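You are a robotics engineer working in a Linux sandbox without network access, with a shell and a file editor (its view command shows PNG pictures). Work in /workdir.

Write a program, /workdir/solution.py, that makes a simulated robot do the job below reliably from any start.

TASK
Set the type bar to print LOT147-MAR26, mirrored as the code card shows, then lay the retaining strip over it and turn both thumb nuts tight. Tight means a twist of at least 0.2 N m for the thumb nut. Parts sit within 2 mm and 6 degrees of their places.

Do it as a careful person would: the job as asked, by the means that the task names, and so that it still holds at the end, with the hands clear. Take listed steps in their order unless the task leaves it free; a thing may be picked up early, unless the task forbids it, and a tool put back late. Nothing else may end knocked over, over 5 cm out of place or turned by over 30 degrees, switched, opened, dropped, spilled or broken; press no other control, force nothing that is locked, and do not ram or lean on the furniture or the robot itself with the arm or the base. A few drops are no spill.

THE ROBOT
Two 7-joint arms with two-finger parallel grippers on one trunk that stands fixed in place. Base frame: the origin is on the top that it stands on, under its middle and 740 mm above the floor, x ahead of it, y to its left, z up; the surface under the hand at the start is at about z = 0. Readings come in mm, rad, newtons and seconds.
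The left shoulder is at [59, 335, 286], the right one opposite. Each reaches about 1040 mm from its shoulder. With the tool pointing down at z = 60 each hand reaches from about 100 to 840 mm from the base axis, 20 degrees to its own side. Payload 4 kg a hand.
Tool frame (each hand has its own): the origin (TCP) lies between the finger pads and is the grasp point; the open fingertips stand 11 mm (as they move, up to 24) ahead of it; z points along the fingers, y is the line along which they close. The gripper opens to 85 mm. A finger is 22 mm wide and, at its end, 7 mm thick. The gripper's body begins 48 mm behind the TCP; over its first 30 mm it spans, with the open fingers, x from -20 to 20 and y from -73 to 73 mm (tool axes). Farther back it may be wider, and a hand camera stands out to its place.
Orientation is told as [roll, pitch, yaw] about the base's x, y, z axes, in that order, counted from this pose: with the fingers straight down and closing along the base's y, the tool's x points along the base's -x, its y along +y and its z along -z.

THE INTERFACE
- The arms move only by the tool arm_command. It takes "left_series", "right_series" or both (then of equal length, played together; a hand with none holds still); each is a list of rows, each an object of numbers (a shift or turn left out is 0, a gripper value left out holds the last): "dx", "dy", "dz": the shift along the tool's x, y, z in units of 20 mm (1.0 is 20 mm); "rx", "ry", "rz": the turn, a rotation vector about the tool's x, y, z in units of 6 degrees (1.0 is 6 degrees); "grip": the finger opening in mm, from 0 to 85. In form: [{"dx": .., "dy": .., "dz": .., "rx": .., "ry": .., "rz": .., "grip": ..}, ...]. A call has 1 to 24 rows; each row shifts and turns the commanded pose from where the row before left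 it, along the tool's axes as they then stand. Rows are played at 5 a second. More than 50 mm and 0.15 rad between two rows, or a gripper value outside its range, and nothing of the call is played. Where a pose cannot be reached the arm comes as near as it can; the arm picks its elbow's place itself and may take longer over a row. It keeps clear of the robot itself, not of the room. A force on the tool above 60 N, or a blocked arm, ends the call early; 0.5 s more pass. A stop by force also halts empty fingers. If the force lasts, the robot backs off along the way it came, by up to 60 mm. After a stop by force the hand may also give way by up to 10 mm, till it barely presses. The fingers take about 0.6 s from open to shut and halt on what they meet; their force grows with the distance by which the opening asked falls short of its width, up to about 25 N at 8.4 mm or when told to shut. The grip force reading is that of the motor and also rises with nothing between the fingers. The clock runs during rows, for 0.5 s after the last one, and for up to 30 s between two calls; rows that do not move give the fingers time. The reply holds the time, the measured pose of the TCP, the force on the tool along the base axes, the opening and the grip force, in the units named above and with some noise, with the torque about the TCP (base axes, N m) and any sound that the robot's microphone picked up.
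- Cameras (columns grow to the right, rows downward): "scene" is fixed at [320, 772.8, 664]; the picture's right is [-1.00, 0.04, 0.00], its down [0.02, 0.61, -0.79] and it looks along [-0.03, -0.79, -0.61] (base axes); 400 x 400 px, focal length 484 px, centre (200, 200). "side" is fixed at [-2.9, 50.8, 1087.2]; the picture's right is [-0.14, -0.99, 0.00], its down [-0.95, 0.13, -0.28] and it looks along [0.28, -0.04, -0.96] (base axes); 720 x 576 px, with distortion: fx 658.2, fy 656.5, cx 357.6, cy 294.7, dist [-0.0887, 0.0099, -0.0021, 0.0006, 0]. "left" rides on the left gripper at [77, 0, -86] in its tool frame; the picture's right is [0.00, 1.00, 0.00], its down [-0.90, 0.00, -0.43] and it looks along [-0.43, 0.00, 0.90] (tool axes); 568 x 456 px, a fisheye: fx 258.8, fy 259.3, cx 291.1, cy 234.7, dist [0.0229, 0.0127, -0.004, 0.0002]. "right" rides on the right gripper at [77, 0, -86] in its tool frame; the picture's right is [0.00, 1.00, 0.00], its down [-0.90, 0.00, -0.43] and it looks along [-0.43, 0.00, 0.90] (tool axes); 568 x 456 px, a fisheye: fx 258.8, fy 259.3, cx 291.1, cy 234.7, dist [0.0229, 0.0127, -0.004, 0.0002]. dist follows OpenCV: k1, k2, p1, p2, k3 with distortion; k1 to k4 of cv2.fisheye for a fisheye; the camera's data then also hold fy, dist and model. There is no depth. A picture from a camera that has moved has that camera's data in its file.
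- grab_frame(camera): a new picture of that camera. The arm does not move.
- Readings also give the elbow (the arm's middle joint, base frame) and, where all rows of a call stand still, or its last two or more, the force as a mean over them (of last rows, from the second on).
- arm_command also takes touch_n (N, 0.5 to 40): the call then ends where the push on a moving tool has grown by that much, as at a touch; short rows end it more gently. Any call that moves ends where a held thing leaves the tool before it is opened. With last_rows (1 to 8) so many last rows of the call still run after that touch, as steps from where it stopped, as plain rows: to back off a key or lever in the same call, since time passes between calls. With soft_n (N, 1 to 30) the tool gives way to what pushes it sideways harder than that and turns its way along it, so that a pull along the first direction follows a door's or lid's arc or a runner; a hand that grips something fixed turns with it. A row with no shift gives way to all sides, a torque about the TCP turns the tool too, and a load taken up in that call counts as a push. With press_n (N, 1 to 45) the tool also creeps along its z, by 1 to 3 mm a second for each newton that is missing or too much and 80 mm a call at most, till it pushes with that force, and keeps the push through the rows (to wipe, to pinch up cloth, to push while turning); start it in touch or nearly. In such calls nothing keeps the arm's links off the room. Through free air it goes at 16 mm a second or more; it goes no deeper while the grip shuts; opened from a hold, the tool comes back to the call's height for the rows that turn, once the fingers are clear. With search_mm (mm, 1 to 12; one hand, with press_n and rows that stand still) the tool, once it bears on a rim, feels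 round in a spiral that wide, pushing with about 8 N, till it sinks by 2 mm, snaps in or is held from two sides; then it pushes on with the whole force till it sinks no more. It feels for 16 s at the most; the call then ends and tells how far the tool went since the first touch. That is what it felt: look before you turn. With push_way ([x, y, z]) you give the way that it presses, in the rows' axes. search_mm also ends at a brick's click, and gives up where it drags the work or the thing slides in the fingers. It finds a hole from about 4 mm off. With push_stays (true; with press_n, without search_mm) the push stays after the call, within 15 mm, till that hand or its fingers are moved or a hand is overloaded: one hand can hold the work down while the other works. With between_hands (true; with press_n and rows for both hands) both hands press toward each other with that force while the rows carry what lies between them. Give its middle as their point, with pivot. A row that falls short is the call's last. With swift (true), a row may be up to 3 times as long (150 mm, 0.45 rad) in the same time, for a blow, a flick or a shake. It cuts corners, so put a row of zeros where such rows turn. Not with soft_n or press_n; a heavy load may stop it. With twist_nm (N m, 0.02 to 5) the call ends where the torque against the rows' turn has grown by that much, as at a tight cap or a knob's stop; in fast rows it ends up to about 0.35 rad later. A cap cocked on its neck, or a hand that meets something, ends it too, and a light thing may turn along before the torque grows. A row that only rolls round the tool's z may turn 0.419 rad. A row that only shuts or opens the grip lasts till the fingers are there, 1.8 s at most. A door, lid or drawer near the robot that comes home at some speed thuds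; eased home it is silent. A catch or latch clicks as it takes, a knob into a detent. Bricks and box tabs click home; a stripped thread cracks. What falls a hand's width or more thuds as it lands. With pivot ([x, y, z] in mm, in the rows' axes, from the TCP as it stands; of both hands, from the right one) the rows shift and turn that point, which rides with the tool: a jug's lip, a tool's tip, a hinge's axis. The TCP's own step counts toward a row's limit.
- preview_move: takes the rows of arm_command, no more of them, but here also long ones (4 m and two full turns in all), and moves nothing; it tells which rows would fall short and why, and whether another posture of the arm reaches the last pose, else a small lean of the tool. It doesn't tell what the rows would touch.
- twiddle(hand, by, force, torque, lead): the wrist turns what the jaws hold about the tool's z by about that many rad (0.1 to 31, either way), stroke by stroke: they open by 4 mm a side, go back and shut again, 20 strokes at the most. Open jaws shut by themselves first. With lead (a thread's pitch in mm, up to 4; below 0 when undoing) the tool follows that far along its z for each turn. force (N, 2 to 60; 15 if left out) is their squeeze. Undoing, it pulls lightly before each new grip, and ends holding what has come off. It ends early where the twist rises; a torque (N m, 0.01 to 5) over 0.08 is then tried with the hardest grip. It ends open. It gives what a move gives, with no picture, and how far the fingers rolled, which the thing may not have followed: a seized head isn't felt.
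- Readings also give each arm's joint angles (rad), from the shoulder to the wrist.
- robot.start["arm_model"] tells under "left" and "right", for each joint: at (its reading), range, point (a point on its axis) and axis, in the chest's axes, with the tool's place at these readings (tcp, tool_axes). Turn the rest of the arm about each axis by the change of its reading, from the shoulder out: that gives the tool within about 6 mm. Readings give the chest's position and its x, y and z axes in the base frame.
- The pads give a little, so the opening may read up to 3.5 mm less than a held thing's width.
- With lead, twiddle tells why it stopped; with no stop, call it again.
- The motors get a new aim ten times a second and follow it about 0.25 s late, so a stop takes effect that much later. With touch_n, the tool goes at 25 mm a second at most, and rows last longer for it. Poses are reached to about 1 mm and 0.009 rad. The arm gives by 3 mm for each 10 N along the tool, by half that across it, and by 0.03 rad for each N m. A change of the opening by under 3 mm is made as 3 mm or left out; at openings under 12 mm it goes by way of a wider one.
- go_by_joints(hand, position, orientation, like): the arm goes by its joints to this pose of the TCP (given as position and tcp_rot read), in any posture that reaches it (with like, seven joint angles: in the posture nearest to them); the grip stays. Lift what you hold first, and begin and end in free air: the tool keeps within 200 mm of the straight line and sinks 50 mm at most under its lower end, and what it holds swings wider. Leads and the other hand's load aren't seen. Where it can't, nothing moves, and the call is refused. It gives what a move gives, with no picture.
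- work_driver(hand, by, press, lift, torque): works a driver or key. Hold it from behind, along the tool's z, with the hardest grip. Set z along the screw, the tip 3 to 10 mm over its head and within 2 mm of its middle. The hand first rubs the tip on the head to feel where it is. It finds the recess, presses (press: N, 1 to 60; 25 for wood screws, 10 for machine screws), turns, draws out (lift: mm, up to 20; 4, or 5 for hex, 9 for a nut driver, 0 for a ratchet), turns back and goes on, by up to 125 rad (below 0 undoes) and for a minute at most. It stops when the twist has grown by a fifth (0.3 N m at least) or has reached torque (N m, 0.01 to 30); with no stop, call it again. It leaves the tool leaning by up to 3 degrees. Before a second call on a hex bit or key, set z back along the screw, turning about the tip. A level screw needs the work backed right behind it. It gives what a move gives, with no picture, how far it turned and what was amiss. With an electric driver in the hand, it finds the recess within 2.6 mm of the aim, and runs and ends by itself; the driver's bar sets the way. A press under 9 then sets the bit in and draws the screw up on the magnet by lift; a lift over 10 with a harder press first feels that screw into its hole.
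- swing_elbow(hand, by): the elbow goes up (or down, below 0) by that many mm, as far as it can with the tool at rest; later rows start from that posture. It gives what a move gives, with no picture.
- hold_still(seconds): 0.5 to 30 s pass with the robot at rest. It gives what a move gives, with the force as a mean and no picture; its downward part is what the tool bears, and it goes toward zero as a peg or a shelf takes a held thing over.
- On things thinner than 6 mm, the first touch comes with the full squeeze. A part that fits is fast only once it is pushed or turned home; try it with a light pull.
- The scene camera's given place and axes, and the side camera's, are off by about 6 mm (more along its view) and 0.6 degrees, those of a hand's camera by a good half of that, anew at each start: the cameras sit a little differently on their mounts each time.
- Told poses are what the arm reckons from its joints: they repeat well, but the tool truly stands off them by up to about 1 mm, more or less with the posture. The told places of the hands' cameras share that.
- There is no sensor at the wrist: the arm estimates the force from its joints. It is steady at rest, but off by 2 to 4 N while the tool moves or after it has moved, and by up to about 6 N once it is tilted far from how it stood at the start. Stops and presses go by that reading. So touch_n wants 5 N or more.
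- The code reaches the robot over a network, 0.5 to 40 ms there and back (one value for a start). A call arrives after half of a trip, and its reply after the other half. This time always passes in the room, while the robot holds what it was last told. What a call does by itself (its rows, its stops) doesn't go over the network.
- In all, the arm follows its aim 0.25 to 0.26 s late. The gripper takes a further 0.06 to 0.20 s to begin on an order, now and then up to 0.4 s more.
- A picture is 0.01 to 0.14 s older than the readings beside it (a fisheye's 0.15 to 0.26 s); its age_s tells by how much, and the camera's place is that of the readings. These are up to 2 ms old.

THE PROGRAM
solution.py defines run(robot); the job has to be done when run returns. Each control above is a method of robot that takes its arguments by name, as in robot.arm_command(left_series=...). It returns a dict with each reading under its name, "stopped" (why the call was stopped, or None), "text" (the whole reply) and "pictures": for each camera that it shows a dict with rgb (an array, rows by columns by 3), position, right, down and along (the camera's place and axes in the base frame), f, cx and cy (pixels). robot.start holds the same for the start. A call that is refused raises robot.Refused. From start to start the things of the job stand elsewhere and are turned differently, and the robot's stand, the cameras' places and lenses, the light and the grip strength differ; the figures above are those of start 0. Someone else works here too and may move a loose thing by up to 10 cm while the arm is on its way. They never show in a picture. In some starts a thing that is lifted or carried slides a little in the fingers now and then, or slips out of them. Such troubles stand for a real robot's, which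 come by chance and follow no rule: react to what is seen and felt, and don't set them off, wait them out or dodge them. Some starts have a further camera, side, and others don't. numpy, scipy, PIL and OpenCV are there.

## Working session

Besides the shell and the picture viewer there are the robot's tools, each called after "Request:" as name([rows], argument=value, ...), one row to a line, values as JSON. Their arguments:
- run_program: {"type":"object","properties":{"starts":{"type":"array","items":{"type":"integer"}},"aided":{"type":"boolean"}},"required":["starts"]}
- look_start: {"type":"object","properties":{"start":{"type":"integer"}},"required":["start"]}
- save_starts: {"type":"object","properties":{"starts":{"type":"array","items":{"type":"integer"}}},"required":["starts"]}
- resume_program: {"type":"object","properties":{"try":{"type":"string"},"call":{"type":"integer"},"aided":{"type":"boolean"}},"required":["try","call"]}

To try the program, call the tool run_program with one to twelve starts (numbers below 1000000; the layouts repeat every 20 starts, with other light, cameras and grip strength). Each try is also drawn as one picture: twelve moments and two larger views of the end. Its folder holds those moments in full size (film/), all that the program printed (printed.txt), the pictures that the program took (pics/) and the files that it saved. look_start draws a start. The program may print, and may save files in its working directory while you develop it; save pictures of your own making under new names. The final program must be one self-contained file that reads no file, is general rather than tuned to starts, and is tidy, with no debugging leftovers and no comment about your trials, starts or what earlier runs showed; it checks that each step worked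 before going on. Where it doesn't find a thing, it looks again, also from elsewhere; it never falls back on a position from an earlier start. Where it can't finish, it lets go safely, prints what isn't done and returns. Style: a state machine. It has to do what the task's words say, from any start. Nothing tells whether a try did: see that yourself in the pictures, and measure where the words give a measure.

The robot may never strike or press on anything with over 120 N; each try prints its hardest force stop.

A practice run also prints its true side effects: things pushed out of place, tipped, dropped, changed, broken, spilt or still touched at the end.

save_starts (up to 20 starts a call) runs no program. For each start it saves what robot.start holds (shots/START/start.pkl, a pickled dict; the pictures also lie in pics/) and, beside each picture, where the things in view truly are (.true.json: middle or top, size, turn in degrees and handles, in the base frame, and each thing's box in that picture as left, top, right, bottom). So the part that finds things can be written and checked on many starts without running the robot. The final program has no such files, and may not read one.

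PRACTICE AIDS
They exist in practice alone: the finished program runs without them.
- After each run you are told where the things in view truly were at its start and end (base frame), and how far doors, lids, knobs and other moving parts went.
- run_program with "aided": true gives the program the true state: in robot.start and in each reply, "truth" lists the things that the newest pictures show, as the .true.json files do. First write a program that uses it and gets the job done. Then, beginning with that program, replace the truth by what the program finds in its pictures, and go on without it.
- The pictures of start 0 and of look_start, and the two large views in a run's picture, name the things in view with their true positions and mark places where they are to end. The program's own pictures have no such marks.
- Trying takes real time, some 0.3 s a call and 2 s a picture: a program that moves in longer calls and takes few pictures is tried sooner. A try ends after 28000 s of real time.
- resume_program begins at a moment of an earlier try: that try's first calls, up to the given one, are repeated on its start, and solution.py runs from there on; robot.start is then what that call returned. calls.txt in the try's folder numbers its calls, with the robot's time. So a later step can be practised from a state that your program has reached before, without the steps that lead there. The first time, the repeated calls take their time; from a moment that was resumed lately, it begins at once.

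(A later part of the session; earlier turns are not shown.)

Request:
run_program(starts=[67,68,69,70], aided=true)

```text
start 67: the program ran to its end; ended at 1857 s after 936 calls; force stops 0; side effects: none; picture: runs/023_start67/film.png
truly, at the start (base frame, mm): letter l slug middle [286.0, -253.0, 21.0], turned -91.0 degrees; letter o slug middle [229.0, -248.0, 21.0], turned -98.0 degrees; letter t slug middle [303.0, 301.0, 21.0], turned 94.0 degrees; figure one slug middle [363.0, 260.0, 21.0], turned -86.0 degrees; figure four slug middle [222.0, -336.0, 21.0], turned -96.0 degrees; figure seven slug middle [300.0, 345.0, 21.0], turned -91.0 degrees; dash slug middle [356.0, 392.0, 21.0], turned -82.0 degrees; letter m slug middle [361.0, 304.0, 21.0], turned -91.0 degrees; letter a slug middle [298.0, 389.0, 21.0], turned -84.0 degrees; letter r slug middle [290.0, -209.0, 21.0], turned 91.0 degrees; figure two slug middle [232.0, -204.0, 21.0], turned 89.0 degrees; figure six slug middle [358.0, 348.0, 21.0], turned -84.0 degrees; retaining strip middle [395.0, 50.0, 16.0], turned -90.0 degrees; thumb nut middle [458.0, 252.0, 6.0], turned -166.0 degrees; thumb nut middle [287.0, 20.0, 6.0], turned 172.0 degrees; type leaflet middle [599.0, -201.0, 133.0], turned -80.0 degrees
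truly, at the end (base frame, mm): letter l slug middle [215.0, -44.0, 39.0], turned -89.0 degrees; letter o slug middle [215.0, -26.0, 39.0], turned -90.0 degrees; letter t slug middle [215.0, -9.0, 39.0], turned -90.0 degrees; figure one slug middle [215.0, 7.0, 39.0], turned -90.0 degrees; figure four slug middle [215.0, 25.0, 39.0], turned -90.0 degrees; figure seven slug middle [215.0, 41.0, 39.0], turned -91.0 degrees; dash slug middle [215.0, 58.0, 39.0], turned -90.0 degrees; letter m slug middle [215.0, 75.0, 39.0], turned -90.0 degrees; letter a slug middle [215.0, 92.0, 39.0], turned -90.0 degrees; letter r slug middle [215.0, 109.0, 39.0], turned -90.0 degrees; figure two slug middle [215.0, 126.0, 39.0], turned -90.0 degrees; figure six slug middle [215.0, 144.0, 39.0], turned -91.0 degrees; retaining strip middle [277.0, 50.0, 12.0], turned -89.0 degrees; thumb nut middle [458.0, 252.0, 6.0], turned -166.0 degrees; thumb nut middle [287.0, 20.0, 6.0], turned 172.0 degrees; type tray middle [331.0, 324.0, 5.0], turned -87.0 degrees
dropped on purpose
the retaining strip is not in its place
dropped on purpose
the retaining strip is not in its place
dropped on purpose
the retaining strip is not in its place
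no hand can take the retaining strip
no hand can take the retaining strip
no hand can take the retaining strip
no hand can take the retaining strip
no hand can take the retaining strip
no hand can take the retaining strip
no hand can take the retaining strip
no hand can take the retaining strip
no hand can take the retaining strip
no hand can take the retaining strip
no hand can take the retaining strip
no hand can take the retaining strip
no hand can take the retaining strip
no hand can take the retaining strip
no hand can take the retaining strip
no hand can take the retaining strip
no hand can take the retaining strip
no hand can take the retaining strip
no hand can take the retaining strip
no hand can take the retaining strip
no hand can take the retaining strip
no hand can take the retaining strip
no hand can take the retaining strip
no hand can take the retaining strip
no hand can take the retaining strip
no hand can take the retaining strip
no hand can take the retaining strip
no hand can take the retaining strip
no hand can take the retaining strip
no hand can take the retaining strip
no hand can take the retaining strip
no hand can take the retaining strip
no hand can take the retaining strip
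no hand can take the retaining strip
no hand can take the retaining strip
no hand can take the retaining strip
no hand can take the retaining strip
no hand can take the retaining strip
no hand can take the retaining strip
no hand can take the retaining strip
Not done: the retaining strip is not in place, the right thumb nut is not in place, the left thumb nut is not in place

start 68: the program ran to its end; ended at 781 s after 504 calls; force stops 0; side effects: none; picture: runs/023_start68/film.png
truly, at the start (base frame, mm): letter l slug middle [413.0, -370.0, 21.0], turned -84.0 degrees; letter o slug middle [355.0, -373.0, 21.0], turned -91.0 degrees; letter t slug middle [297.0, 140.0, 21.0], turned 79.0 degrees; figure one slug middle [345.0, 85.0, 21.0], turned -101.0 degrees; figure four slug middle [360.0, -461.0, 21.0], turned -89.0 degrees; figure seven slug middle [307.0, 183.0, 21.0], turned -106.0 degrees; dash slug middle [373.0, 214.0, 21.0], turned -97.0 degrees; letter m slug middle [354.0, 128.0, 21.0], turned -106.0 degrees; letter a slug middle [316.0, 226.0, 21.0], turned -99.0 degrees; letter r slug middle [411.0, -326.0, 21.0], turned 98.0 degrees; figure two slug middle [353.0, -329.0, 21.0], turned 96.0 degrees; figure six slug middle [363.0, 171.0, 21.0], turned -99.0 degrees; retaining strip middle [445.0, -100.0, 16.0], turned -90.0 degrees; thumb nut middle [377.0, -14.0, 6.0], turned -122.0 degrees; thumb nut middle [225.0, -339.0, 6.0], turned 21.0 degrees; type leaflet middle [599.0, -373.0, 133.0], turned -87.0 degrees
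truly, at the end (base frame, mm): letter l slug middle [265.0, -194.0, 39.0], turned -90.0 degrees; letter o slug middle [265.0, -177.0, 39.0], turned -90.0 degrees; letter t slug middle [265.0, -160.0, 39.0], turned -90.0 degrees; figure one slug middle [265.0, -143.0, 39.0], turned -90.0 degrees; figure four slug middle [265.0, -126.0, 39.0], turned -90.0 degrees; figure seven slug middle [265.0, -109.0, 39.0], turned -91.0 degrees; dash slug middle [265.0, -91.0, 39.0], turned -90.0 degrees; letter m slug middle [265.0, -74.0, 39.0], turned -90.0 degrees; letter a slug middle [265.0, -57.0, 39.0], turned -91.0 degrees; letter r slug middle [265.0, -40.0, 39.0], turned -90.0 degrees; figure two slug middle [265.0, -23.0, 39.0], turned -90.0 degrees; figure six slug middle [265.0, -7.0, 39.0], turned -90.0 degrees; retaining strip middle [266.0, -100.0, 38.0], turned -90.0 degrees; thumb nut middle [374.0, -13.0, 6.0], turned -120.0 degrees; thumb nut middle [225.0, -339.0, 6.0], turned 21.0 degrees; letter f slug middle [357.0, -417.0, 21.0], turned -86.0 degrees
the slug 7 has shifted in the fingers
the slug A has shifted in the fingers
dropped on purpose
the retaining strip is not in its place
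dropped on purpose
the retaining strip is not in its place
dropped on purpose
the retaining strip is not in its place
the left hand could not reach its aim
the left hand could not reach its aim
the left hand could not reach its aim
the left hand could not reach its aim
the left hand could not reach its aim
the left hand could not reach its aim
the left hand could not reach its aim
the left hand could not reach its aim
the left hand could not reach its aim
the left hand could not reach its aim
the left hand could not reach its aim
the left hand could not reach its aim
the left hand could not reach its aim
the left hand could not reach its aim
the left hand could not reach its aim
the left hand could not reach its aim
the left hand could not reach its aim
the left hand could not reach its aim
the left hand could not reach its aim
the left hand could not reach its aim
the left hand could not reach its aim
the left hand could not reach its aim
the left hand could not reach its aim
the left hand could not reach its aim
the left hand could not reach its aim
the left hand could not reach its aim
the left hand could not reach its aim
the left hand could not reach its aim
the left hand could not reach its aim
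the left hand could not reach its aim
the left hand could not reach its aim
the left hand could not reach its aim
the left hand could not reach its aim
the left hand could not reach its aim
the left hand could not reach its aim
the left hand could not reach its aim
the left hand could not reach its aim
the left hand could not reach its aim
Not done: the right thumb nut is not in place, the left thumb nut is not in place

start 69: the program ran to its end; ended at 1903 s after 1097 calls; force stops 0; side effects: none; picture: runs/023_start69/film.png
truly, at the start (base frame, mm): letter l slug middle [381.0, -331.0, 21.0], turned -68.0 degrees; letter o slug middle [327.0, -350.0, 21.0], turned -75.0 degrees; letter t slug middle [382.0, 206.0, 21.0], turned 87.0 degrees; figure one slug middle [437.0, 158.0, 21.0], turned -93.0 degrees; figure four slug middle [356.0, -433.0, 21.0], turned -73.0 degrees; figure seven slug middle [385.0, 250.0, 21.0], turned -98.0 degrees; dash slug middle [445.0, 290.0, 21.0], turned -89.0 degrees; letter m slug middle [440.0, 202.0, 21.0], turned -98.0 degrees; letter a slug middle [388.0, 294.0, 21.0], turned -91.0 degrees; letter r slug middle [367.0, -289.0, 21.0], turned 114.0 degrees; figure two slug middle [312.0, -308.0, 21.0], turned 112.0 degrees; figure six slug middle [443.0, 246.0, 21.0], turned -91.0 degrees; retaining strip middle [445.0, -50.0, 16.0], turned -90.0 degrees; thumb nut middle [516.0, 62.0, 6.0], turned -136.0 degrees; thumb nut middle [521.0, -102.0, 6.0], turned -131.0 degrees; figure three slug middle [379.0, 162.0, 21.0], turned -96.0 degrees
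truly, at the end (base frame, mm): 
dropped on purpose
the retaining strip is not in its place
dropped on purpose
the retaining strip is not in its place
dropped on purpose
the retaining strip is not in its place
no hand can take the retaining strip
dropped on purpose
the right thumb nut is not in its place
the right thumb nut has moved
the right thumb nut has fallen over
the right hand could not reach its aim
the right thumb nut has fallen over
the fingers did not close on the right thumb nut
dropped on purpose
the right thumb nut is not in its place
dropped on purpose
the right thumb nut is not in its place
the right thumb nut has fallen over
the right hand could not reach its aim
the right thumb nut has fallen over
the right hand could not reach its aim
the right thumb nut has fallen over
the right hand could not reach its aim
the right thumb nut has fallen over
the right hand could not reach its aim
the right thumb nut has fallen over
the right hand could not reach its aim
the right thumb nut has fallen over
the right hand could not reach its aim
the right thumb nut has fallen over
the right hand could not reach its aim
the right thumb nut has fallen over
the right hand could not reach its aim
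the right thumb nut has fallen over
the right hand could not reach its aim
the right thumb nut has fallen over
the right hand could not reach its aim
the right thumb nut has fallen over
the right hand could not reach its aim
the right thumb nut has fallen over
the right hand could not reach its aim
the right thumb nut has fallen over
the right hand could not reach its aim
the right thumb nut has fallen over
the right hand could not reach its aim
Not done: the right thumb nut is not in place, the left thumb nut is not in place

start 70: the program ran to its end; ended at 1700 s after 982 calls; force stops 0; side effects: none; picture: runs/023_start70/film.png
truly, at the start (base frame, mm): letter l slug middle [370.0, -304.0, 21.0], turned -98.0 degrees; letter o slug middle [313.0, -293.0, 21.0], turned -105.0 degrees; letter t slug middle [320.0, 250.0, 21.0], turned 62.0 degrees; figure one slug middle [350.0, 184.0, 21.0], turned -118.0 degrees; figure four slug middle [296.0, -380.0, 21.0], turned -103.0 degrees; figure seven slug middle [342.0, 289.0, 21.0], turned -123.0 degrees; dash slug middle [414.0, 300.0, 21.0], turned -114.0 degrees; letter m slug middle [371.0, 223.0, 21.0], turned -123.0 degrees; letter a slug middle [363.0, 328.0, 21.0], turned -116.0 degrees; letter r slug middle [378.0, -261.0, 21.0], turned 84.0 degrees; figure two slug middle [321.0, -250.0, 21.0], turned 82.0 degrees; figure six slug middle [392.0, 261.0, 21.0], turned -116.0 degrees; retaining strip middle [445.0, -50.0, 16.0], turned -90.0 degrees; thumb nut middle [323.0, -43.0, 6.0], turned -27.0 degrees; thumb nut middle [347.0, -147.0, 6.0], turned -161.0 degrees; code card middle [620.0, 153.0, 133.0], turned -86.0 degrees
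truly, at the end (base frame, mm): letter l slug middle [265.0, -144.0, 39.0], turned -90.0 degrees; letter o slug middle [265.0, -127.0, 39.0], turned -90.0 degrees; letter t slug middle [265.0, -110.0, 39.0], turned -90.0 degrees; figure one slug middle [265.0, -92.0, 39.0], turned -90.0 degrees; figure four slug middle [265.0, -76.0, 39.0], turned -90.0 degrees; figure seven slug middle [265.0, -58.0, 39.0], turned -91.0 degrees; dash slug middle [265.0, -42.0, 39.0], turned -90.0 degrees; letter m slug middle [265.0, -24.0, 39.0], turned -90.0 degrees; letter a slug middle [265.0, -8.0, 39.0], turned -90.0 degrees; letter r slug middle [265.0, 10.0, 39.0], turned -90.0 degrees; figure two slug middle [265.0, 27.0, 39.0], turned -90.0 degrees; figure six slug middle [265.0, 43.0, 39.0], turned -90.0 degrees; retaining strip middle [265.0, -50.0, 38.0], turned -90.0 degrees; thumb nut middle [265.0, 74.0, 54.0], turned 128.0 degrees; thumb nut middle [265.0, -174.0, 54.0], turned 177.0 degrees; figure five slug middle [361.0, -348.0, 21.0], turned -105.0 degrees
dropped on purpose
the retaining strip is not in its place
dropped on purpose
the retaining strip is not in its place
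dropped on purpose
the retaining strip is not in its place
the right thumb nut has fallen over
no hand can take the fallen thumb nut
the right thumb nut has fallen over
the fingers touched something beside the fallen thumb nut
the right thumb nut has fallen over
no hand can take the fallen thumb nut
the fingers did not close on the right thumb nut
the right thumb nut has fallen over
it found no way there; nothing moved
it found no way there; nothing moved
dropped on purpose
the right thumb nut is not in its place
dropped on purpose
the right thumb nut is not in its place
the right thumb nut has fallen over
it found no way there; nothing moved
it found no way there; nothing moved
it found no way there; nothing moved
it found no way there; nothing moved
it found no way there; nothing moved
dropped on purpose
the right thumb nut is not in its place
the right thumb nut has fallen over
it found no way there; nothing moved
it found no way there; nothing moved
it found no way there; nothing moved
it found no way there; nothing moved
it found no way there; nothing moved
dropped on purpose
the left thumb nut is not in its place
dropped on purpose
the left thumb nut is not in its place
the left thumb nut has fallen over
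the fingers did not close on the fallen thumb nut
Done: the type is set and clamped.
```

```bash
cd /workdir; for s in 67 68; do echo == $s; n=$(grep -n "find_part:retaining" runs/023_start$s/log.txt | head -1 | cut -d: -f1); tail -n +$n runs/023_start$s/log.txt | grep -v "calibrate\|recover:\|in hand\|sits " | cut -c1-210 | head -62; done
```

```text
== 67
264 v78 t433 c1 l find_part:retaining strip [394.4, 50.3, 12.0]@-89.9 true [([395.0, 50.0, 16.0], -90.0, 0)]
      strip [394.2, 50.0, 12.0]@-89.9 [ 0.3 -0.2] 0.92
268 v80 t439 c0 l pick_up:retaining strip [394.4, 50.3, 36.6]@90.1 final True w 42.2
   DROP at [322.6, 50.2, 90.2]@90.1 3 9
      strip [214.8, 50.1, 34.0]@-90.0 [-0. -0.] 0.54
      strip [214.8, 50.1, 34.0]@-90.0 [-0. -0.] 0.54
      strip [213.5, 52.4, 34.0]@-89.9 [ 0. -0.] 0.64
      strip [213.5, 52.4, 34.0]@-89.9 [ 0. -0.] 0.64
277 v81 t449 c1 l check_seat:retaining strip [394.4, 50.3, 12.0]@-89.9 true [([383.0, 51.0, 16.0], -90.0, 0)]
281 v83 t464 c7 r survey:retaining strip bar [215.3, 49.2, 0.0]@-90.1 strip [383.8, 50.0, 12.0]@-90.0 nuts ['[287.5, 19.5, 0.0]@-90.1', '[457.0, 252.0, 0.0]@-90.1'] specks 3
      strip [383.2, 49.8, 12.4]@-90.6 [-3.2  0. ] 0.91
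      strip [383.7, 50.0, 12.9]@-90.5 [-1.1 -0.1] 0.92
290 v87 t477 c1 r find_part:retaining strip [383.7, 50.0, 12.0]@-90.5 true [([383.0, 51.0, 16.0], -90.0, 0)]
294 v89 t483 c0 r pick_up:retaining strip [383.7, 50.0, 36.6]@269.5 final True w 42.2
   DROP at [277.4, 49.5, 90.4]@269.8 4 9
      strip [215.6, 46.8, 34.0]@-90.1 [-0. -0.] 0.60
      strip [215.6, 46.8, 34.0]@-90.1 [-0. -0.] 0.60
      strip [216.7, 46.4, 34.0]@-90.1 [-0.  0.] 0.58
      strip [216.7, 46.4, 34.0]@-90.1 [-0.  0.] 0.58
303 v90 t492 c1 r check_seat:retaining strip [383.7, 50.0, 12.0]@-90.5 true [([324.0, 51.0, 4.0], -89.0, 0)]
307 v92 t507 c8 l survey:retaining strip bar [215.3, 49.2, 0.0]@-90.1 strip [325.0, 47.5, 12.0]@-90.0 nuts ['[287.5, 19.5, 0.0]@-90.1', '[457.0, 250.5, 0.0]@-90.1'] specks 3
      strip [324.7, 51.8, 0.1]@-88.7 [-0.2 -0.3] 0.98
      strip [323.6, 51.5, -0.1]@-89.2 [-0.1 -0.4] 0.75
316 v96 t522 c1 l find_part:retaining strip [323.6, 51.5, 0.0]@-89.2 true [([324.0, 51.0, 4.0], -89.0, 0)]
      strip [323.0, 51.4, -0.1]@-89.2 [ 0.1 -0.1] 1.00
320 v98 t528 c0 l pick_up:retaining strip [323.6, 51.5, 24.6]@90.8 final True w 42.2
   DROP at [223.2, 50.3, 90.6]@90.1 4 8
      strip [214.4, 52.9, 34.0]@-89.9 [-0.  0.] 0.58
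      strip [214.4, 52.9, 34.0]@-89.9 [-0.  0.] 0.58
      strip [213.5, 52.4, 34.0]@-89.9 [ 0. -0.] 0.58
      strip [213.5, 52.4, 34.0]@-89.9 [ 0. -0.] 0.58
329 v99 t536 c1 l check_seat:retaining strip [323.6, 51.5, 0.0]@-89.2 true [([277.0, 50.0, 12.0], -89.0, 22)]
333 v101 t551 c10 r survey:retaining strip bar [215.3, 49.2, 0.0]@-90.1 strip [277.4, 48.7, 12.0]@-88.4 nuts ['[457.0, 250.5, 0.0]@-90.1', 'None'] specks 3
      strip [278.7, 48.5, 7.9]@-88.7 [18.8 -0.3] 0.96
      strip [278.3, 49.0, 3.0]@-88.6 [8.  0.1] 0.69
342 v105 t567 c1 r find_part:retaining strip [278.3, 49.0, 0.0]@-88.6 true [([277.0, 50.0, 12.0], -89.0, 22)]
   !! Trouble('no hand can take the retaining strip')
346 v107 t567 c0 r pick_up:retaining strip 
348 v107 t584 c10 l survey:retaining strip bar [215.3, 49.2, 0.0]@-90.1 strip [278.4, 47.2, 12.0]@-88.2 nuts ['[457.0, 250.5, 0.0]@-90.1', 'None'] specks 3
      strip [278.8, 49.2, 7.6]@-88.5 [20.1 -0.4] 0.98
      strip [278.7, 49.4, 8.2]@-88.6 [21.8 -0.3] 0.96
357 v111 t600 c1 l find_part:retaining strip [278.7, 49.4, 0.0]@-88.6 true [([277.0, 50.0, 12.0], -89.0, 22)]
   !! Trouble('no hand can take the retaining strip')
361 v113 t600 c0 l pick_up:retaining strip 
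363 v113 t618 c8 r survey:retaining strip bar [215.3, 49.2, 0.0]@-90.1 strip [278.6, 47.2, 12.0]@-88.1 nuts ['[233.5, -301.5, 0.0]@-90.1', '[457.0, 252.0, 0.0]@-90.1'] specks 3
      strip [279.0, 48.4, 8.0]@-88.6 [19.4 -0.3] 0.93
      strip [278.8, 48.5, 8.1]@-88.6 [21.2 -0.1] 0.93
372 v117 t632 c1 r find_part:retaining strip [278.8, 48.5, 0.0]@-88.6 true [([277.0, 50.0, 12.0], -89.0, 22)]
   !! Trouble('no hand can take the retaining strip')
376 v119 t632 c0 r pick_up:retaining strip 
378 v119 t650 c10 l survey:retaining strip bar [215.3, 49.2, 0.0]@-90.1 strip [276.9, 48.8, 12.0]@-88.5 nuts ['[457.0, 252.0, 0.0]@-90.1', 'None'] specks 3
      strip [279.0, 49.9, 7.7]@-88.4 [20.  -0.6] 0.96
      strip [278.6, 49.4, 8.1]@-88.6 [21.8 -0.2] 0.80
387 v123 t667 c1 l find_part:retaining strip [278.6, 49.4, 0.0]@-88.6 true [([277.0, 50.0, 12.0], -89.0, 22)]
   !! Trouble('no hand can take the retaining strip')
391 v125 t667 c0 l pick_up:retaining strip 
393 v125 t685 c10 r survey:retaining strip bar [215.3, 49.2, 0.0]@-90.1 strip [278.4, 47.2, 12.0]@-87.8 nuts ['[457.0, 250.5, 0.0]@-90.1', 'None'] specks 3
      strip [279.0, 48.6, 6.8]@-88.6 [18.2 -0.7] 0.88
      strip [279.2, 48.1, 8.4]@-88.6 [19.4  0.2] 0.86
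402 v129 t700 c1 r find_part:retaining strip [279.2, 48.1, 0.0]@-88.6 true [([277.0, 50.0, 12.0], -89.0, 22)]
   !! Trouble('no hand can take the retaining strip')
406 v131 t700 c0 r pick_up:retaining strip 
== 68
288 v84 t481 c1 l find_part:retaining strip [444.6, -99.9, 12.0]@-90.1 true [([445.0, -100.0, 16.0], -90.0, 0)]
      strip [444.5, -100.8, 12.1]@-90.1 [0.2 0.1] 1.00
292 v86 t487 c0 l pick_up:retaining strip [444.6, -99.9, 36.6]@89.9 final True w 42.0
   DROP at [408.6, -99.8, 90.1]@89.9 2 9
      strip [265.1, -97.5, 34.0]@-90.2 [-0.  0.] 0.65
      strip [265.1, -97.5, 34.0]@-90.2 [-0.  0.] 0.65
      strip [263.8, -97.9, 34.0]@-90.2 [ 0. -0.] 0.53
      strip [263.8, -97.9, 34.0]@-90.2 [ 0. -0.] 0.53
301 v87 t496 c1 l check_seat:retaining strip [444.6, -99.9, 12.0]@-90.1 true [([447.0, -102.0, 16.0], -91.0, 0)]
305 v89 t511 c8 r survey:retaining strip bar [265.2, -99.7, 0.0]@-89.9 strip [446.2, -102.5, 12.0]@-90.0 nuts ['[226.0, -339.0, 0.0]@-89.9', '[377.5, -13.5, 0.0]@-89.9'] specks 3
      strip [447.4, -101.6, 11.5]@-90.1 [-2.4 -0.9] 0.98
      strip [447.6, -102.3, 12.4]@-90.4 [-0.3 -0. ] 0.97
314 v93 t524 c1 r find_part:retaining strip [447.6, -102.3, 12.0]@-90.4 true [([447.0, -102.0, 16.0], -91.0, 0)]
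318 v95 t530 c0 r pick_up:retaining strip [447.6, -102.3, 36.6]@269.6 final True w 42.0
   DROP at [308.7, -100.3, 90.5]@269.9 5 10
      strip [265.6, -102.8, 34.0]@-90.0 [0. 0.] 0.54
      strip [265.6, -102.8, 34.0]@-90.0 [0. 0.] 0.54
      strip [266.8, -102.0, 34.0]@-89.9 [-0.  0.] 0.58
      strip [266.8, -102.0, 34.0]@-89.9 [-0.  0.] 0.58
327 v96 t539 c1 r check_seat:retaining strip [447.6, -102.3, 12.0]@-90.4 true [([369.0, -101.0, 12.0], -85.0, 22)]
331 v98 t554 c10 l survey:retaining strip bar [265.2, -99.7, 0.0]@-89.9 strip [369.4, -100.9, 12.0]@-84.8 nuts ['[226.0, -339.0, 0.0]@-89.9', 'None'] specks 4
      strip [371.3, -99.9, 9.1]@-84.8 [20.9  0.3] 0.93
      strip [370.8, -99.7, 7.9]@-85.3 [21.9 -0.3] 0.77
340 v102 t569 c1 l find_part:retaining strip [370.8, -99.7, 0.0]@-85.3 true [([369.0, -101.0, 12.0], -85.0, 22)]
344 v104 t577 c0 l pick_up:retaining strip [370.8, -99.7, 24.6]@94.7 final False w 41.6
      call 350 arm_command l [442.6, -95.5, 36.0] F [0.4, 0.7, -1.6] w 41.6 stopped in row 8 (left hand): TOUCH  
348 v104 t584 c0 l set_down:retaining strip 
      strip [442.2, -96.1, 12.7]@-89.8 [-0.4  0.2] 0.96
      strip [441.9, -95.6, 11.9]@-89.8 [-1.  -0.3] 0.97
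352 v104 t590 c1 l find_part:retaining strip [441.9, -95.6, 12.0]@-89.8 true [([442.0, -96.0, 16.0], -90.0, 0)]
      strip [441.4, -94.8, 12.0]@-89.8 [ 0.1 -0.1] 1.00
356 v106 t597 c0 l pick_up:retaining strip [441.9, -95.6, 36.6]@90.2 final True w 42.0
   DROP at [371.0, -97.2, 90.2]@90.1 3 9
      strip [265.0, -97.3, 34.0]@-90.2 [-0.  0.] 0.65
      strip [265.0, -97.3, 34.0]@-90.2 [-0.  0.] 0.65
      strip [263.8, -97.7, 34.0]@-90.2 [ 0. -0.] 0.48
      strip [263.8, -97.7, 34.0]@-90.2 [ 0. -0.] 0.48
365 v107 t606 c1 l check_seat:retaining strip [441.9, -95.6, 12.0]@-89.8 true [([376.0, -96.0, 12.0], -90.0, 3)]
369 v109 t622 c10 r survey:retaining strip bar [265.2, -99.7, 0.0]@-89.9 strip [376.2, -97.5, 12.0]@-90.0 nuts ['[226.0, -339.0, 0.0]@-89.9', 'None'] specks 3
      strip [376.9, -94.3, 7.5]@-89.9 [2.7 2.5] 1.00
      strip [376.3, -95.4, 8.6]@-89.6 [1.4 3.6] 0.97
378 v113 t637 c1 r find_part:retaining strip [376.3, -95.4, 8.1]@-89.6 true [([376.0, -96.0, 12.0], -90.0, 3)]
382 v115 t643 c0 r pick_up:retaining strip [376.3, -95.4, 32.7]@270.4 final False w 42.0
      call 388 arm_command r [442.5, -94.2, 36.5] F [0.9, -0.5, 1.7] w 42.0 stopped in row 7 (right hand): TOUCH  
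386 v115 t650 c0 r set_down:retaining strip 
      strip [443.0, -94.0, 11.8]@-90.2 [ 3.1 -1. ] 0.94
      strip [442.8, -95.5, 12.4]@-90.0 [2.1 0.2] 0.90
390 v115 t654 c1 r find_part:retaining strip [442.8, -95.5, 12.0]@-90.0 true [([442.0, -96.0, 16.0], -90.0, 0)]
      strip [443.3, -95.6, 12.6]@-90.0 [0.3 0. ] 0.81
394 v117 t660 c0 r pick_up:retaining strip [442.8, -95.5, 36.6]@270.0 final True w 42.0
      strip [264.7, -99.9, 66.7]@-90.0 [ 0.4 -0.1] 0.85
399 v118 t662 c0 r carry:retaining strip 
      call 403 arm_command r [266.2, -99.5, 58.8] F [0.4, -1.2, -1.0] w 42.0 stopped in row 15 (right hand): TOUCH  
401 v119 t669 c0 r put_in:retaining strip 
      strip [266.2, -99.0, 34.0]@-89.9 [-0.  -0.1] 0.52
      strip [266.2, -99.0, 34.0]@-89.9 [-0.  -0.1] 0.52
405 v119 t670 c0 r check_seat:retaining strip [265.2, -99.7, 34.0]@-89.9 true [([266.0, -100.0, 38.0], -90.0, 0)]
      call 410 arm_command l [198.6, -250.7, 107.2] F [1.1, 2.0, 0.2] w 44.9  {'left hand out of reach, approached as far as the arm can': 'row 2 (row 2: the arm would meet the other arm; short by 22.0 mm and 0
   !! Trouble('the left hand could not reach its aim')
407 v120 t682 c0 l find_part:right thumb nut [226.0, -339.0, 0.0]@-89.9 true [([374.0, -13.0, 6.0], -120.0, 0), ([225.0, -339.0, 6.0], 21.0, 0)]
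412 v120 t700 c8 r survey:right thumb nut bar [265.2, -99.7, 0.0]@-89.9 strip [265.2, -99.7, 34.0]@-89.9 nuts ['[226.0, -339.0, 0.0]@-89.9', '[374.5, -12.0, 0.0]@-89.9'] specks 4
      call 426 arm_command l [232.7, -298.9, 85.4] F [0.9, 1.7, 0.4] w 44.5  {'left hand out of reach, approached as far as the arm can': 'row 2 (row 2: the arm would meet the other arm; short by 15.0 mm and 0.
```

```bash
cd /workdir; grep -A12 "^412 v120" runs/023_start68/log.txt | cut -c1-420; tail -5 runs/023_start68/log.txt | cut -c1-420; for s in 69; do echo == $s; n=$(grep -n "no hand can take the retaining" runs/023_start$s/log.txt | head -1 | cut -d: -f1); tail -n +$((n-4)) runs/023_start$s/log.txt | grep -v "calibrate\|recover:\|in hand\|sits \|  strip \|survey" | cut -c1-330 | head -75; done
```

```text
412 v120 t700 c8 r survey:right thumb nut bar [265.2, -99.7, 0.0]@-89.9 strip [265.2, -99.7, 34.0]@-89.9 nuts ['[226.0, -339.0, 0.0]@-89.9', '[374.5, -12.0, 0.0]@-89.9'] specks 4
421 v124 t700 c0 r calibrate:right thumb nut [('left', [-1.83, -1.4, -9.07, 0.33, -0.4, -0.1], '[264.72, -99.52, 0.0]@-90.15'), ('right', [-0.07, 1.06, 5.82, 0.36, 0.19, -0.03], '[265.24, -99.68, 0.0]@-89.94')]
      call 426 arm_command l [232.7, -298.9, 85.4] F [0.9, 1.7, 0.4] w 44.5  {'left hand out of reach, approached as far as the arm can': 'row 2 (row 2: the arm would meet the other arm; short by 15.0 mm and 0.0 rad)'} 
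   !! Trouble('the left hand could not reach its aim')
421 v124 t719 c0 l find_part:right thumb nut [224.5, -337.5, 0.0]@-89.9 true [([374.0, -13.0, 6.0], -120.0, 0), ([225.0, -339.0, 6.0], 21.0, 0)]
      call 428 arm_command l [232.7, -299.1, 85.5] F [0.6, 1.6, 1.1] w 52.4  {'left hand out of reach, approached as far as the arm can': 'row 1 (row 1: the arm would meet the other arm; short by 15.0 mm and 0.0 rad)'} 
   !! Trouble('the left hand could not reach its aim')
426 v125 t720 c0 l recover:right thumb nut 
      call 430 arm_command l [232.6, -299.1, 85.5] F [0.6, 1.7, 1.1] w 60.5  {'left hand out of reach, approached as far as the arm can': 'row 1 (row 1: the arm would meet the other arm; short by 15.0 mm and 0.0 rad)'} 
   !! Trouble('the left hand could not reach its aim')
428 v125 t722 c0 l recover:right thumb nut 
      call 432 arm_command l [232.6, -299.1, 85.5] F [0.6, 1.7, 1.1] w 68.4  {'left hand out of reach, approached as far as the arm can': 'row 1 (row 1: the arm would meet the other arm; short by 15.0 mm and 0.0 rad)'} 
   !! Trouble('the left hand could not reach its aim')
498 v125 t773 c0 l recover:right thumb nut 
      call 502 arm_command l [232.6, -299.1, 85.5] F [0.3, 1.4, 1.1] w 84.4  {'left hand out of reach, approached as far as the arm can': 'row 1 (row 1: the arm would meet the other arm; short by 15.0 mm and 0.0 rad)'} 
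502 v125 t781 c0 l finish:right thumb nut 
498 v125 t781 c0 l finish:right thumb nut 
elbows right min y ('r', 240.1, -387.1, 662.0, 362.3, -528.2, 100.0) left max y ('l', 121.2, 370.1, 699.9, 389.5, 520.3, 328.8)
== 69
331 v103 t573 c1 r find_part:retaining strip [335.1, -47.2, 0.0]@-88.2 true [([335.0, -47.0, 4.0], -88.0, 0)]
   !! Trouble('no hand can take the retaining strip')
335 v105 t573 c0 r pick_up:retaining strip 
346 v109 t604 c1 l find_part:retaining strip [335.6, -47.2, 0.0]@-88.3 true [([335.0, -47.0, 4.0], -88.0, 0)]
350 v111 t610 c0 l pick_up:retaining strip [335.6, -47.2, 24.6]@91.7 final True w 42.2
355 v112 t612 c0 l carry:retaining strip 
      call 359 arm_command l [266.2, -50.7, 60.2] F [2.7, -2.0, 1.0] w 42.2 stopped in row 15 (left hand): TOUCH  
357 v113 t619 c0 l put_in:retaining strip 
361 v113 t620 c0 l check_seat:retaining strip [265.0, -49.8, 34.0]@-90.0 true [([266.0, -51.0, 38.0], -90.0, 0)]
      unevenness 0.007
      unevenness 0.019
363 v114 t632 c1 r find_part:right thumb nut [519.6, -101.2, 0.0]@-90.0 true [([516.0, 62.0, 6.0], -136.0, 0), ([521.0, -102.0, 6.0], -131.0, 0)]
368 v116 t640 c1 r pick_up:right thumb nut [519.6, -101.2, 26.6]@330.0 final True w 25.5
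   DROP at [315.8, -158.9, 92.1]@310.0 7 12
377 v117 t649 c0 r check_seat:right thumb nut [519.6, -101.2, 0.0]@-90.0 true [([516.0, 62.0, 6.0], -136.0, 0), ([361.0, -154.0, 13.0], -110.0, 90)]
390 v123 t679 c1 r find_part:right thumb nut [368.5, -156.0, 0.0]@-90.0 true [([516.0, 62.0, 6.0], -136.0, 0), ([361.0, -154.0, 13.0], -110.0, 90)]
      unevenness 0.033
      unevenness 0.047
395 v125 t696 c1 r find_part:right thumb nut [364.9, -158.8, 4.0]@-90.0 true [([516.0, 62.0, 6.0], -136.0, 0), ([361.0, -154.0, 13.0], -110.0, 90)]
      silhouette 0.76 1 [359.9, -152.8, 0.0]@330.0
      silhouette 0.79 1 [359.9, -153.8, 0.0]@340.0
401 v127 t701 c2 r examine_nut:right thumb nut (90.0, 0.0) [359.9, -153.8, 0.0]@340.0 [389.9, -170.8, 110.0]@270.0 q [1.068, 0.539, 0.866, 2.08, -0.59, 0.784, 1.737] true [('thumb nut', [361.0, -154.0, 13.0], -110.0, 90)]
407 v130 t710 c0 r pick_up:fallen thumb nut [359.9, -153.8, 26.8]@250.0 final False w 12.2
      call 413 arm_command r [365.3, -139.9, 27.0] F [0.1, 0.1, 2.4] w 12.2 stopped in row 7 (right hand): TOUCH  
411 v130 t717 c0 r set_down:fallen thumb nut (90.0, 0.0) [364.9, -139.9, 0.0]@-90.0 [364.9, -139.9, 57.0]@180.0 q [1.302, 0.808, 1.131, 2.159, -1.019, 0.874, 0.475] true [('thumb nut', [361.0, -154.0, 13.0], -110.0, 90)]
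      call 420 arm_command r [378.4, -158.8, 89.5] F [1.7, -2.3, -1.8] w 39.5  {'right hand out of reach, approached as far as the arm can': 'row 2 (row 2: joint 4, 7 at its end (1 is at the shoulder); short by 10.0 mm and 0.07 rad)'} ('q', [0.504, 0.852, 0.956, 2.508, -1.6, 1.45, 3.054], [344.0, -182.9, 558.9])
   !! Trouble('the right hand could not reach its aim')
415 v130 t724 c0 r turn_over:fallen thumb nut (90.0, 0.0) [364.9, -139.9, 0.0]@-90.0 [378.4, -158.8, 89.5]@252.8t45 q [0.504, 0.852, 0.956, 2.508, -1.6, 1.45, 3.054] true [('thumb nut', [361.0, -154.0, 13.0], -110.0, 90)]
      call 421 arm_command r [377.3, -158.6, 89.5] F [3.2, -2.3, -1.4] w 47.5   ('q', [0.503, 0.852, 0.955, 2.51, -1.6, 1.449, 3.058], [344.0, -182.9, 558.9])
      call 422 arm_command r [377.5, -158.8, 100.6] F [0.8, -1.0, -2.1] w 47.5   ('q', [0.517, 0.81, 0.976, 2.506, -1.569, 1.433, 3.021], [331.9, -185.1, 572.1])
      call 436 arm_command r [392.2, -88.3, 113.0] F [1.4, -0.9, 1.9] w 44.5   ('q', [0.789, 0.497, 0.225, 1.918, -0.155, 0.744, 2.957], [206.1, -190.2, 655.1])
      call 437 arm_command r [392.3, -58.9, 98.9] F [0.2, -0.4, 0.4] w 44.5   ('q', [0.681, 0.552, 0.0, 1.866, 0.002, 0.723, 2.978], [235.0, -194.9, 644.0])
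434 v134 t760 c0 r find_part:right thumb nut [364.0, -144.0, 0.0]@-90.0 true [([516.0, 62.0, 6.0], -136.0, 0), ([365.0, -140.0, 13.0], 180.0, 90)]
      silhouette 0.80 1 [365.0, -139.0, 0.0]@270.0
      silhouette 0.78 1 [364.0, -140.0, 0.0]@270.0
438 v135 t767 c2 r examine_nut:right thumb nut (90.0, 0.0) [364.0, -140.0, 0.0]@270.0 [329.0, -156.0, 110.0]@270.0 q [0.925, 0.372, 0.452, 2.208, -0.278, 0.62, 1.3] true [('thumb nut', [365.0, -140.0, 13.0], 180.0, 90)]
444 v138 t775 c0 r pick_up:fallen thumb nut [364.0, -140.0, 26.6]@270.0 final False w 25.1
      call 450 arm_command r [364.5, -140.0, 26.4] F [2.2, -2.3, 3.7] w 25.1 stopped in row 7 (right hand): TOUCH  
448 v138 t781 c0 r set_down:fallen thumb nut (90.0, 0.0) [364.9, -139.9, 0.0]@-90.0 [364.9, -139.9, 56.4]@270.0 q [0.817, 0.555, 0.353, 2.143, -0.384, 0.501, 1.398] true [('thumb nut', [365.0, -140.0, 13.0], 180.0, 90)]
      swing {'hand': 'right', 'by': 61.0670544806851} [339.9, -506.9, 545.1] [365.4, -162.0, 71.7] time: 787.7|left_position: [389.9, 520.0, 329.5]|left_tcp_rot: [0.002, 0.002, 3.138]|left_ft_force: [1.1, -3.9, 2.2]|left_ft_torque: [0.48, -0.01, -0.06]|left_gripper_width: 85.1|left_grasp_force: 0.1
      call 457 swing_elbow r [365.4, -162.0, 71.7] F [1.3, 0.1, -1.0] w 39.1   ('q', [-0.545, 0.913, -0.349, 2.276, -1.176, 0.717, 3.032], [339.9, -506.9, 545.1])
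      call 458 arm_command r [365.2, -161.3, 53.8] F [1.0, 0.3, -0.9] w 39.1   ('q', [-0.593, 0.988, -0.414, 2.267, -1.169, 0.635, 3.056], [346.9, -530.1, 520.1])
      call 459 arm_command r [365.0, -162.3, 23.7] F [2.7, -1.1, -0.7] w 39.1   ('q', [-0.675, 1.122, -0.517, 2.241, -1.121, 0.494, 3.067], [351.2, -571.0, 470.9])
      call 460 arm_command r [364.9, -162.4, 23.6] F [2.0, -1.9, -0.4] w 25.5   ('q', [-0.675, 1.122, -0.515, 2.243, -1.121, 0.494, 3.067], [351.2, -571.0, 470.9])
      call 461 arm_command r [364.7, -162.1, 52.9] F [2.2, -0.3, -2.6] w 25.5   ('q', [-0.716, 1.052, -0.585, 2.264, -1.033, 0.489, 2.927], [329.9, -574.0, 497.1])
      swing {'hand': 'right', 'by': 43.43212235451114} [347.1, -532.0, 519.0] [364.9, -162.3, 53.1] time: 794.0|left_position: [389.8, 520.0, 329.5]|left_tcp_rot: [0.002, 0.002, 3.138]|left_ft_force: [1.0, -3.8, 2.1]|left_ft_torque: [0.44, -0.02, -0.04]|left_gripper_width: 85.1|left_grasp_force: 0.1
      call 462 swing_elbow r [364.9, -162.3, 53.1] F [-0.5, -0.3, -0.7] w 25.5  {'right hand out of reach, approached as far as the arm can': 'row 1'} ('q', [-0.597, 0.99, -0.415, 2.267, -1.168, 0.632, 3.058], [347.1, -532.0, 519.0])
      call 463 arm_command r [364.3, -162.1, 72.6] F [2.5, -1.8, -2.0] w 25.5   ('q', [-0.623, 0.937, -0.456, 2.276, -1.117, 0.635, 2.972], [331.1, -532.2, 537.1])
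452 v138 t795 c0 r turn_over:fallen thumb nut (0.0,) [364.9, -139.9, 0.0]@-90.0 [364.9, -161.5, 72.1]@270.0t56 q [-0.623, 0.937, -0.456, 2.276, -1.117, 0.635, 2.972] true [('thumb nut', [365.0, -140.0, 13.0], 180.0, 90)]
      call 470 arm_command r [364.9, -129.2, 29.3] F [-0.7, -0.5, 4.9] w 25.5 stopped in row 7 (right hand): TOUCH  
463 v138 t806 c0 r set_down:fallen thumb nut (0.0,) [364.9, -139.9, 0.0]@-90.0 [364.9, -128.8, 59.3]@270.0t-34 q [1.326, 0.913, 0.717, 1.754, -0.131, 1.044, 0.948] true [('thumb nut', [365.0, -140.0, 13.0], 180.0, 90)]
      unevenness 0.007
      unevenness 0.012
484 v142 t839 c1 r find_part:right thumb nut [364.5, -139.1, 0.0]@-90.0 true [([516.0, 62.0, 6.0], -136.0, 0), ([365.0, -140.0, 6.0], 147.0, 0)]
   !! Trouble('the fingers did not close on the right thumb nut')
489 v144 t845 c0 r pick_up:right thumb nut 
      unevenness 0.015
      unevenness 0.010
503 v148 t876 c1 l find_part:right thumb nut [385.6, -92.8, 0.0]@-90.0 true [([516.0, 62.0, 6.0], -136.0, 0), ([385.0, -93.0, 6.0], 147.0, 0)]
507 v150 t883 c1 l pick_up:right thumb nut [385.6, -92.8, 26.6]@180.0 final True w 25.5
   DROP at [385.6, -92.8, 90.0]@180.0 1 11
516 v151 t891 c0 l check_seat:right thumb nut [385.6, -92.8, 0.0]@-90.0 true [([516.0, 62.0, 6.0], -136.0, 0), ([386.0, -107.0, 6.0], 144.0, 0)]
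      unevenness 0.011
      unevenness 0.008
529 v157 t921 c1 r find_part:right thumb nut [385.6, -106.5, 0.0]@-90.0 true [([516.0, 62.0, 6.0], -136.0, 0), ([386.0, -107.0, 6.0], 144.0, 0)]
533 v159 t927 c0 r pick_up:right thumb nut [385.6, -106.5, 26.6]@180.0 final True w 25.5
   DROP at [314.7, -145.8, 91.5]@253.4 10 20
542 v160 t938 c0 r check_seat:right thumb nut [385.6, -106.5, 0.0]@-90.0 true [([516.0, 62.0, 6.0], -136.0, 0), ([325.0, -107.0, 6.0], 166.0, 180)]
      unevenness 0.106
      unevenness 0.110
555 v166 t968 c1 l find_part:right thumb nut [325.6, -107.1, 0.0]@-90.0 true [([516.0, 62.0, 6.0], -136.0, 0), ([325.0, -107.0, 6.0], 166.0, 180)]
      silhouette 0.77 0 [324.6, -106.1, 0.0]@0.0
      silhouette 0.77 0 [324.6, -106.1, 0.0]@0.0
      unevenness 0.069
      unevenness 0.075
```

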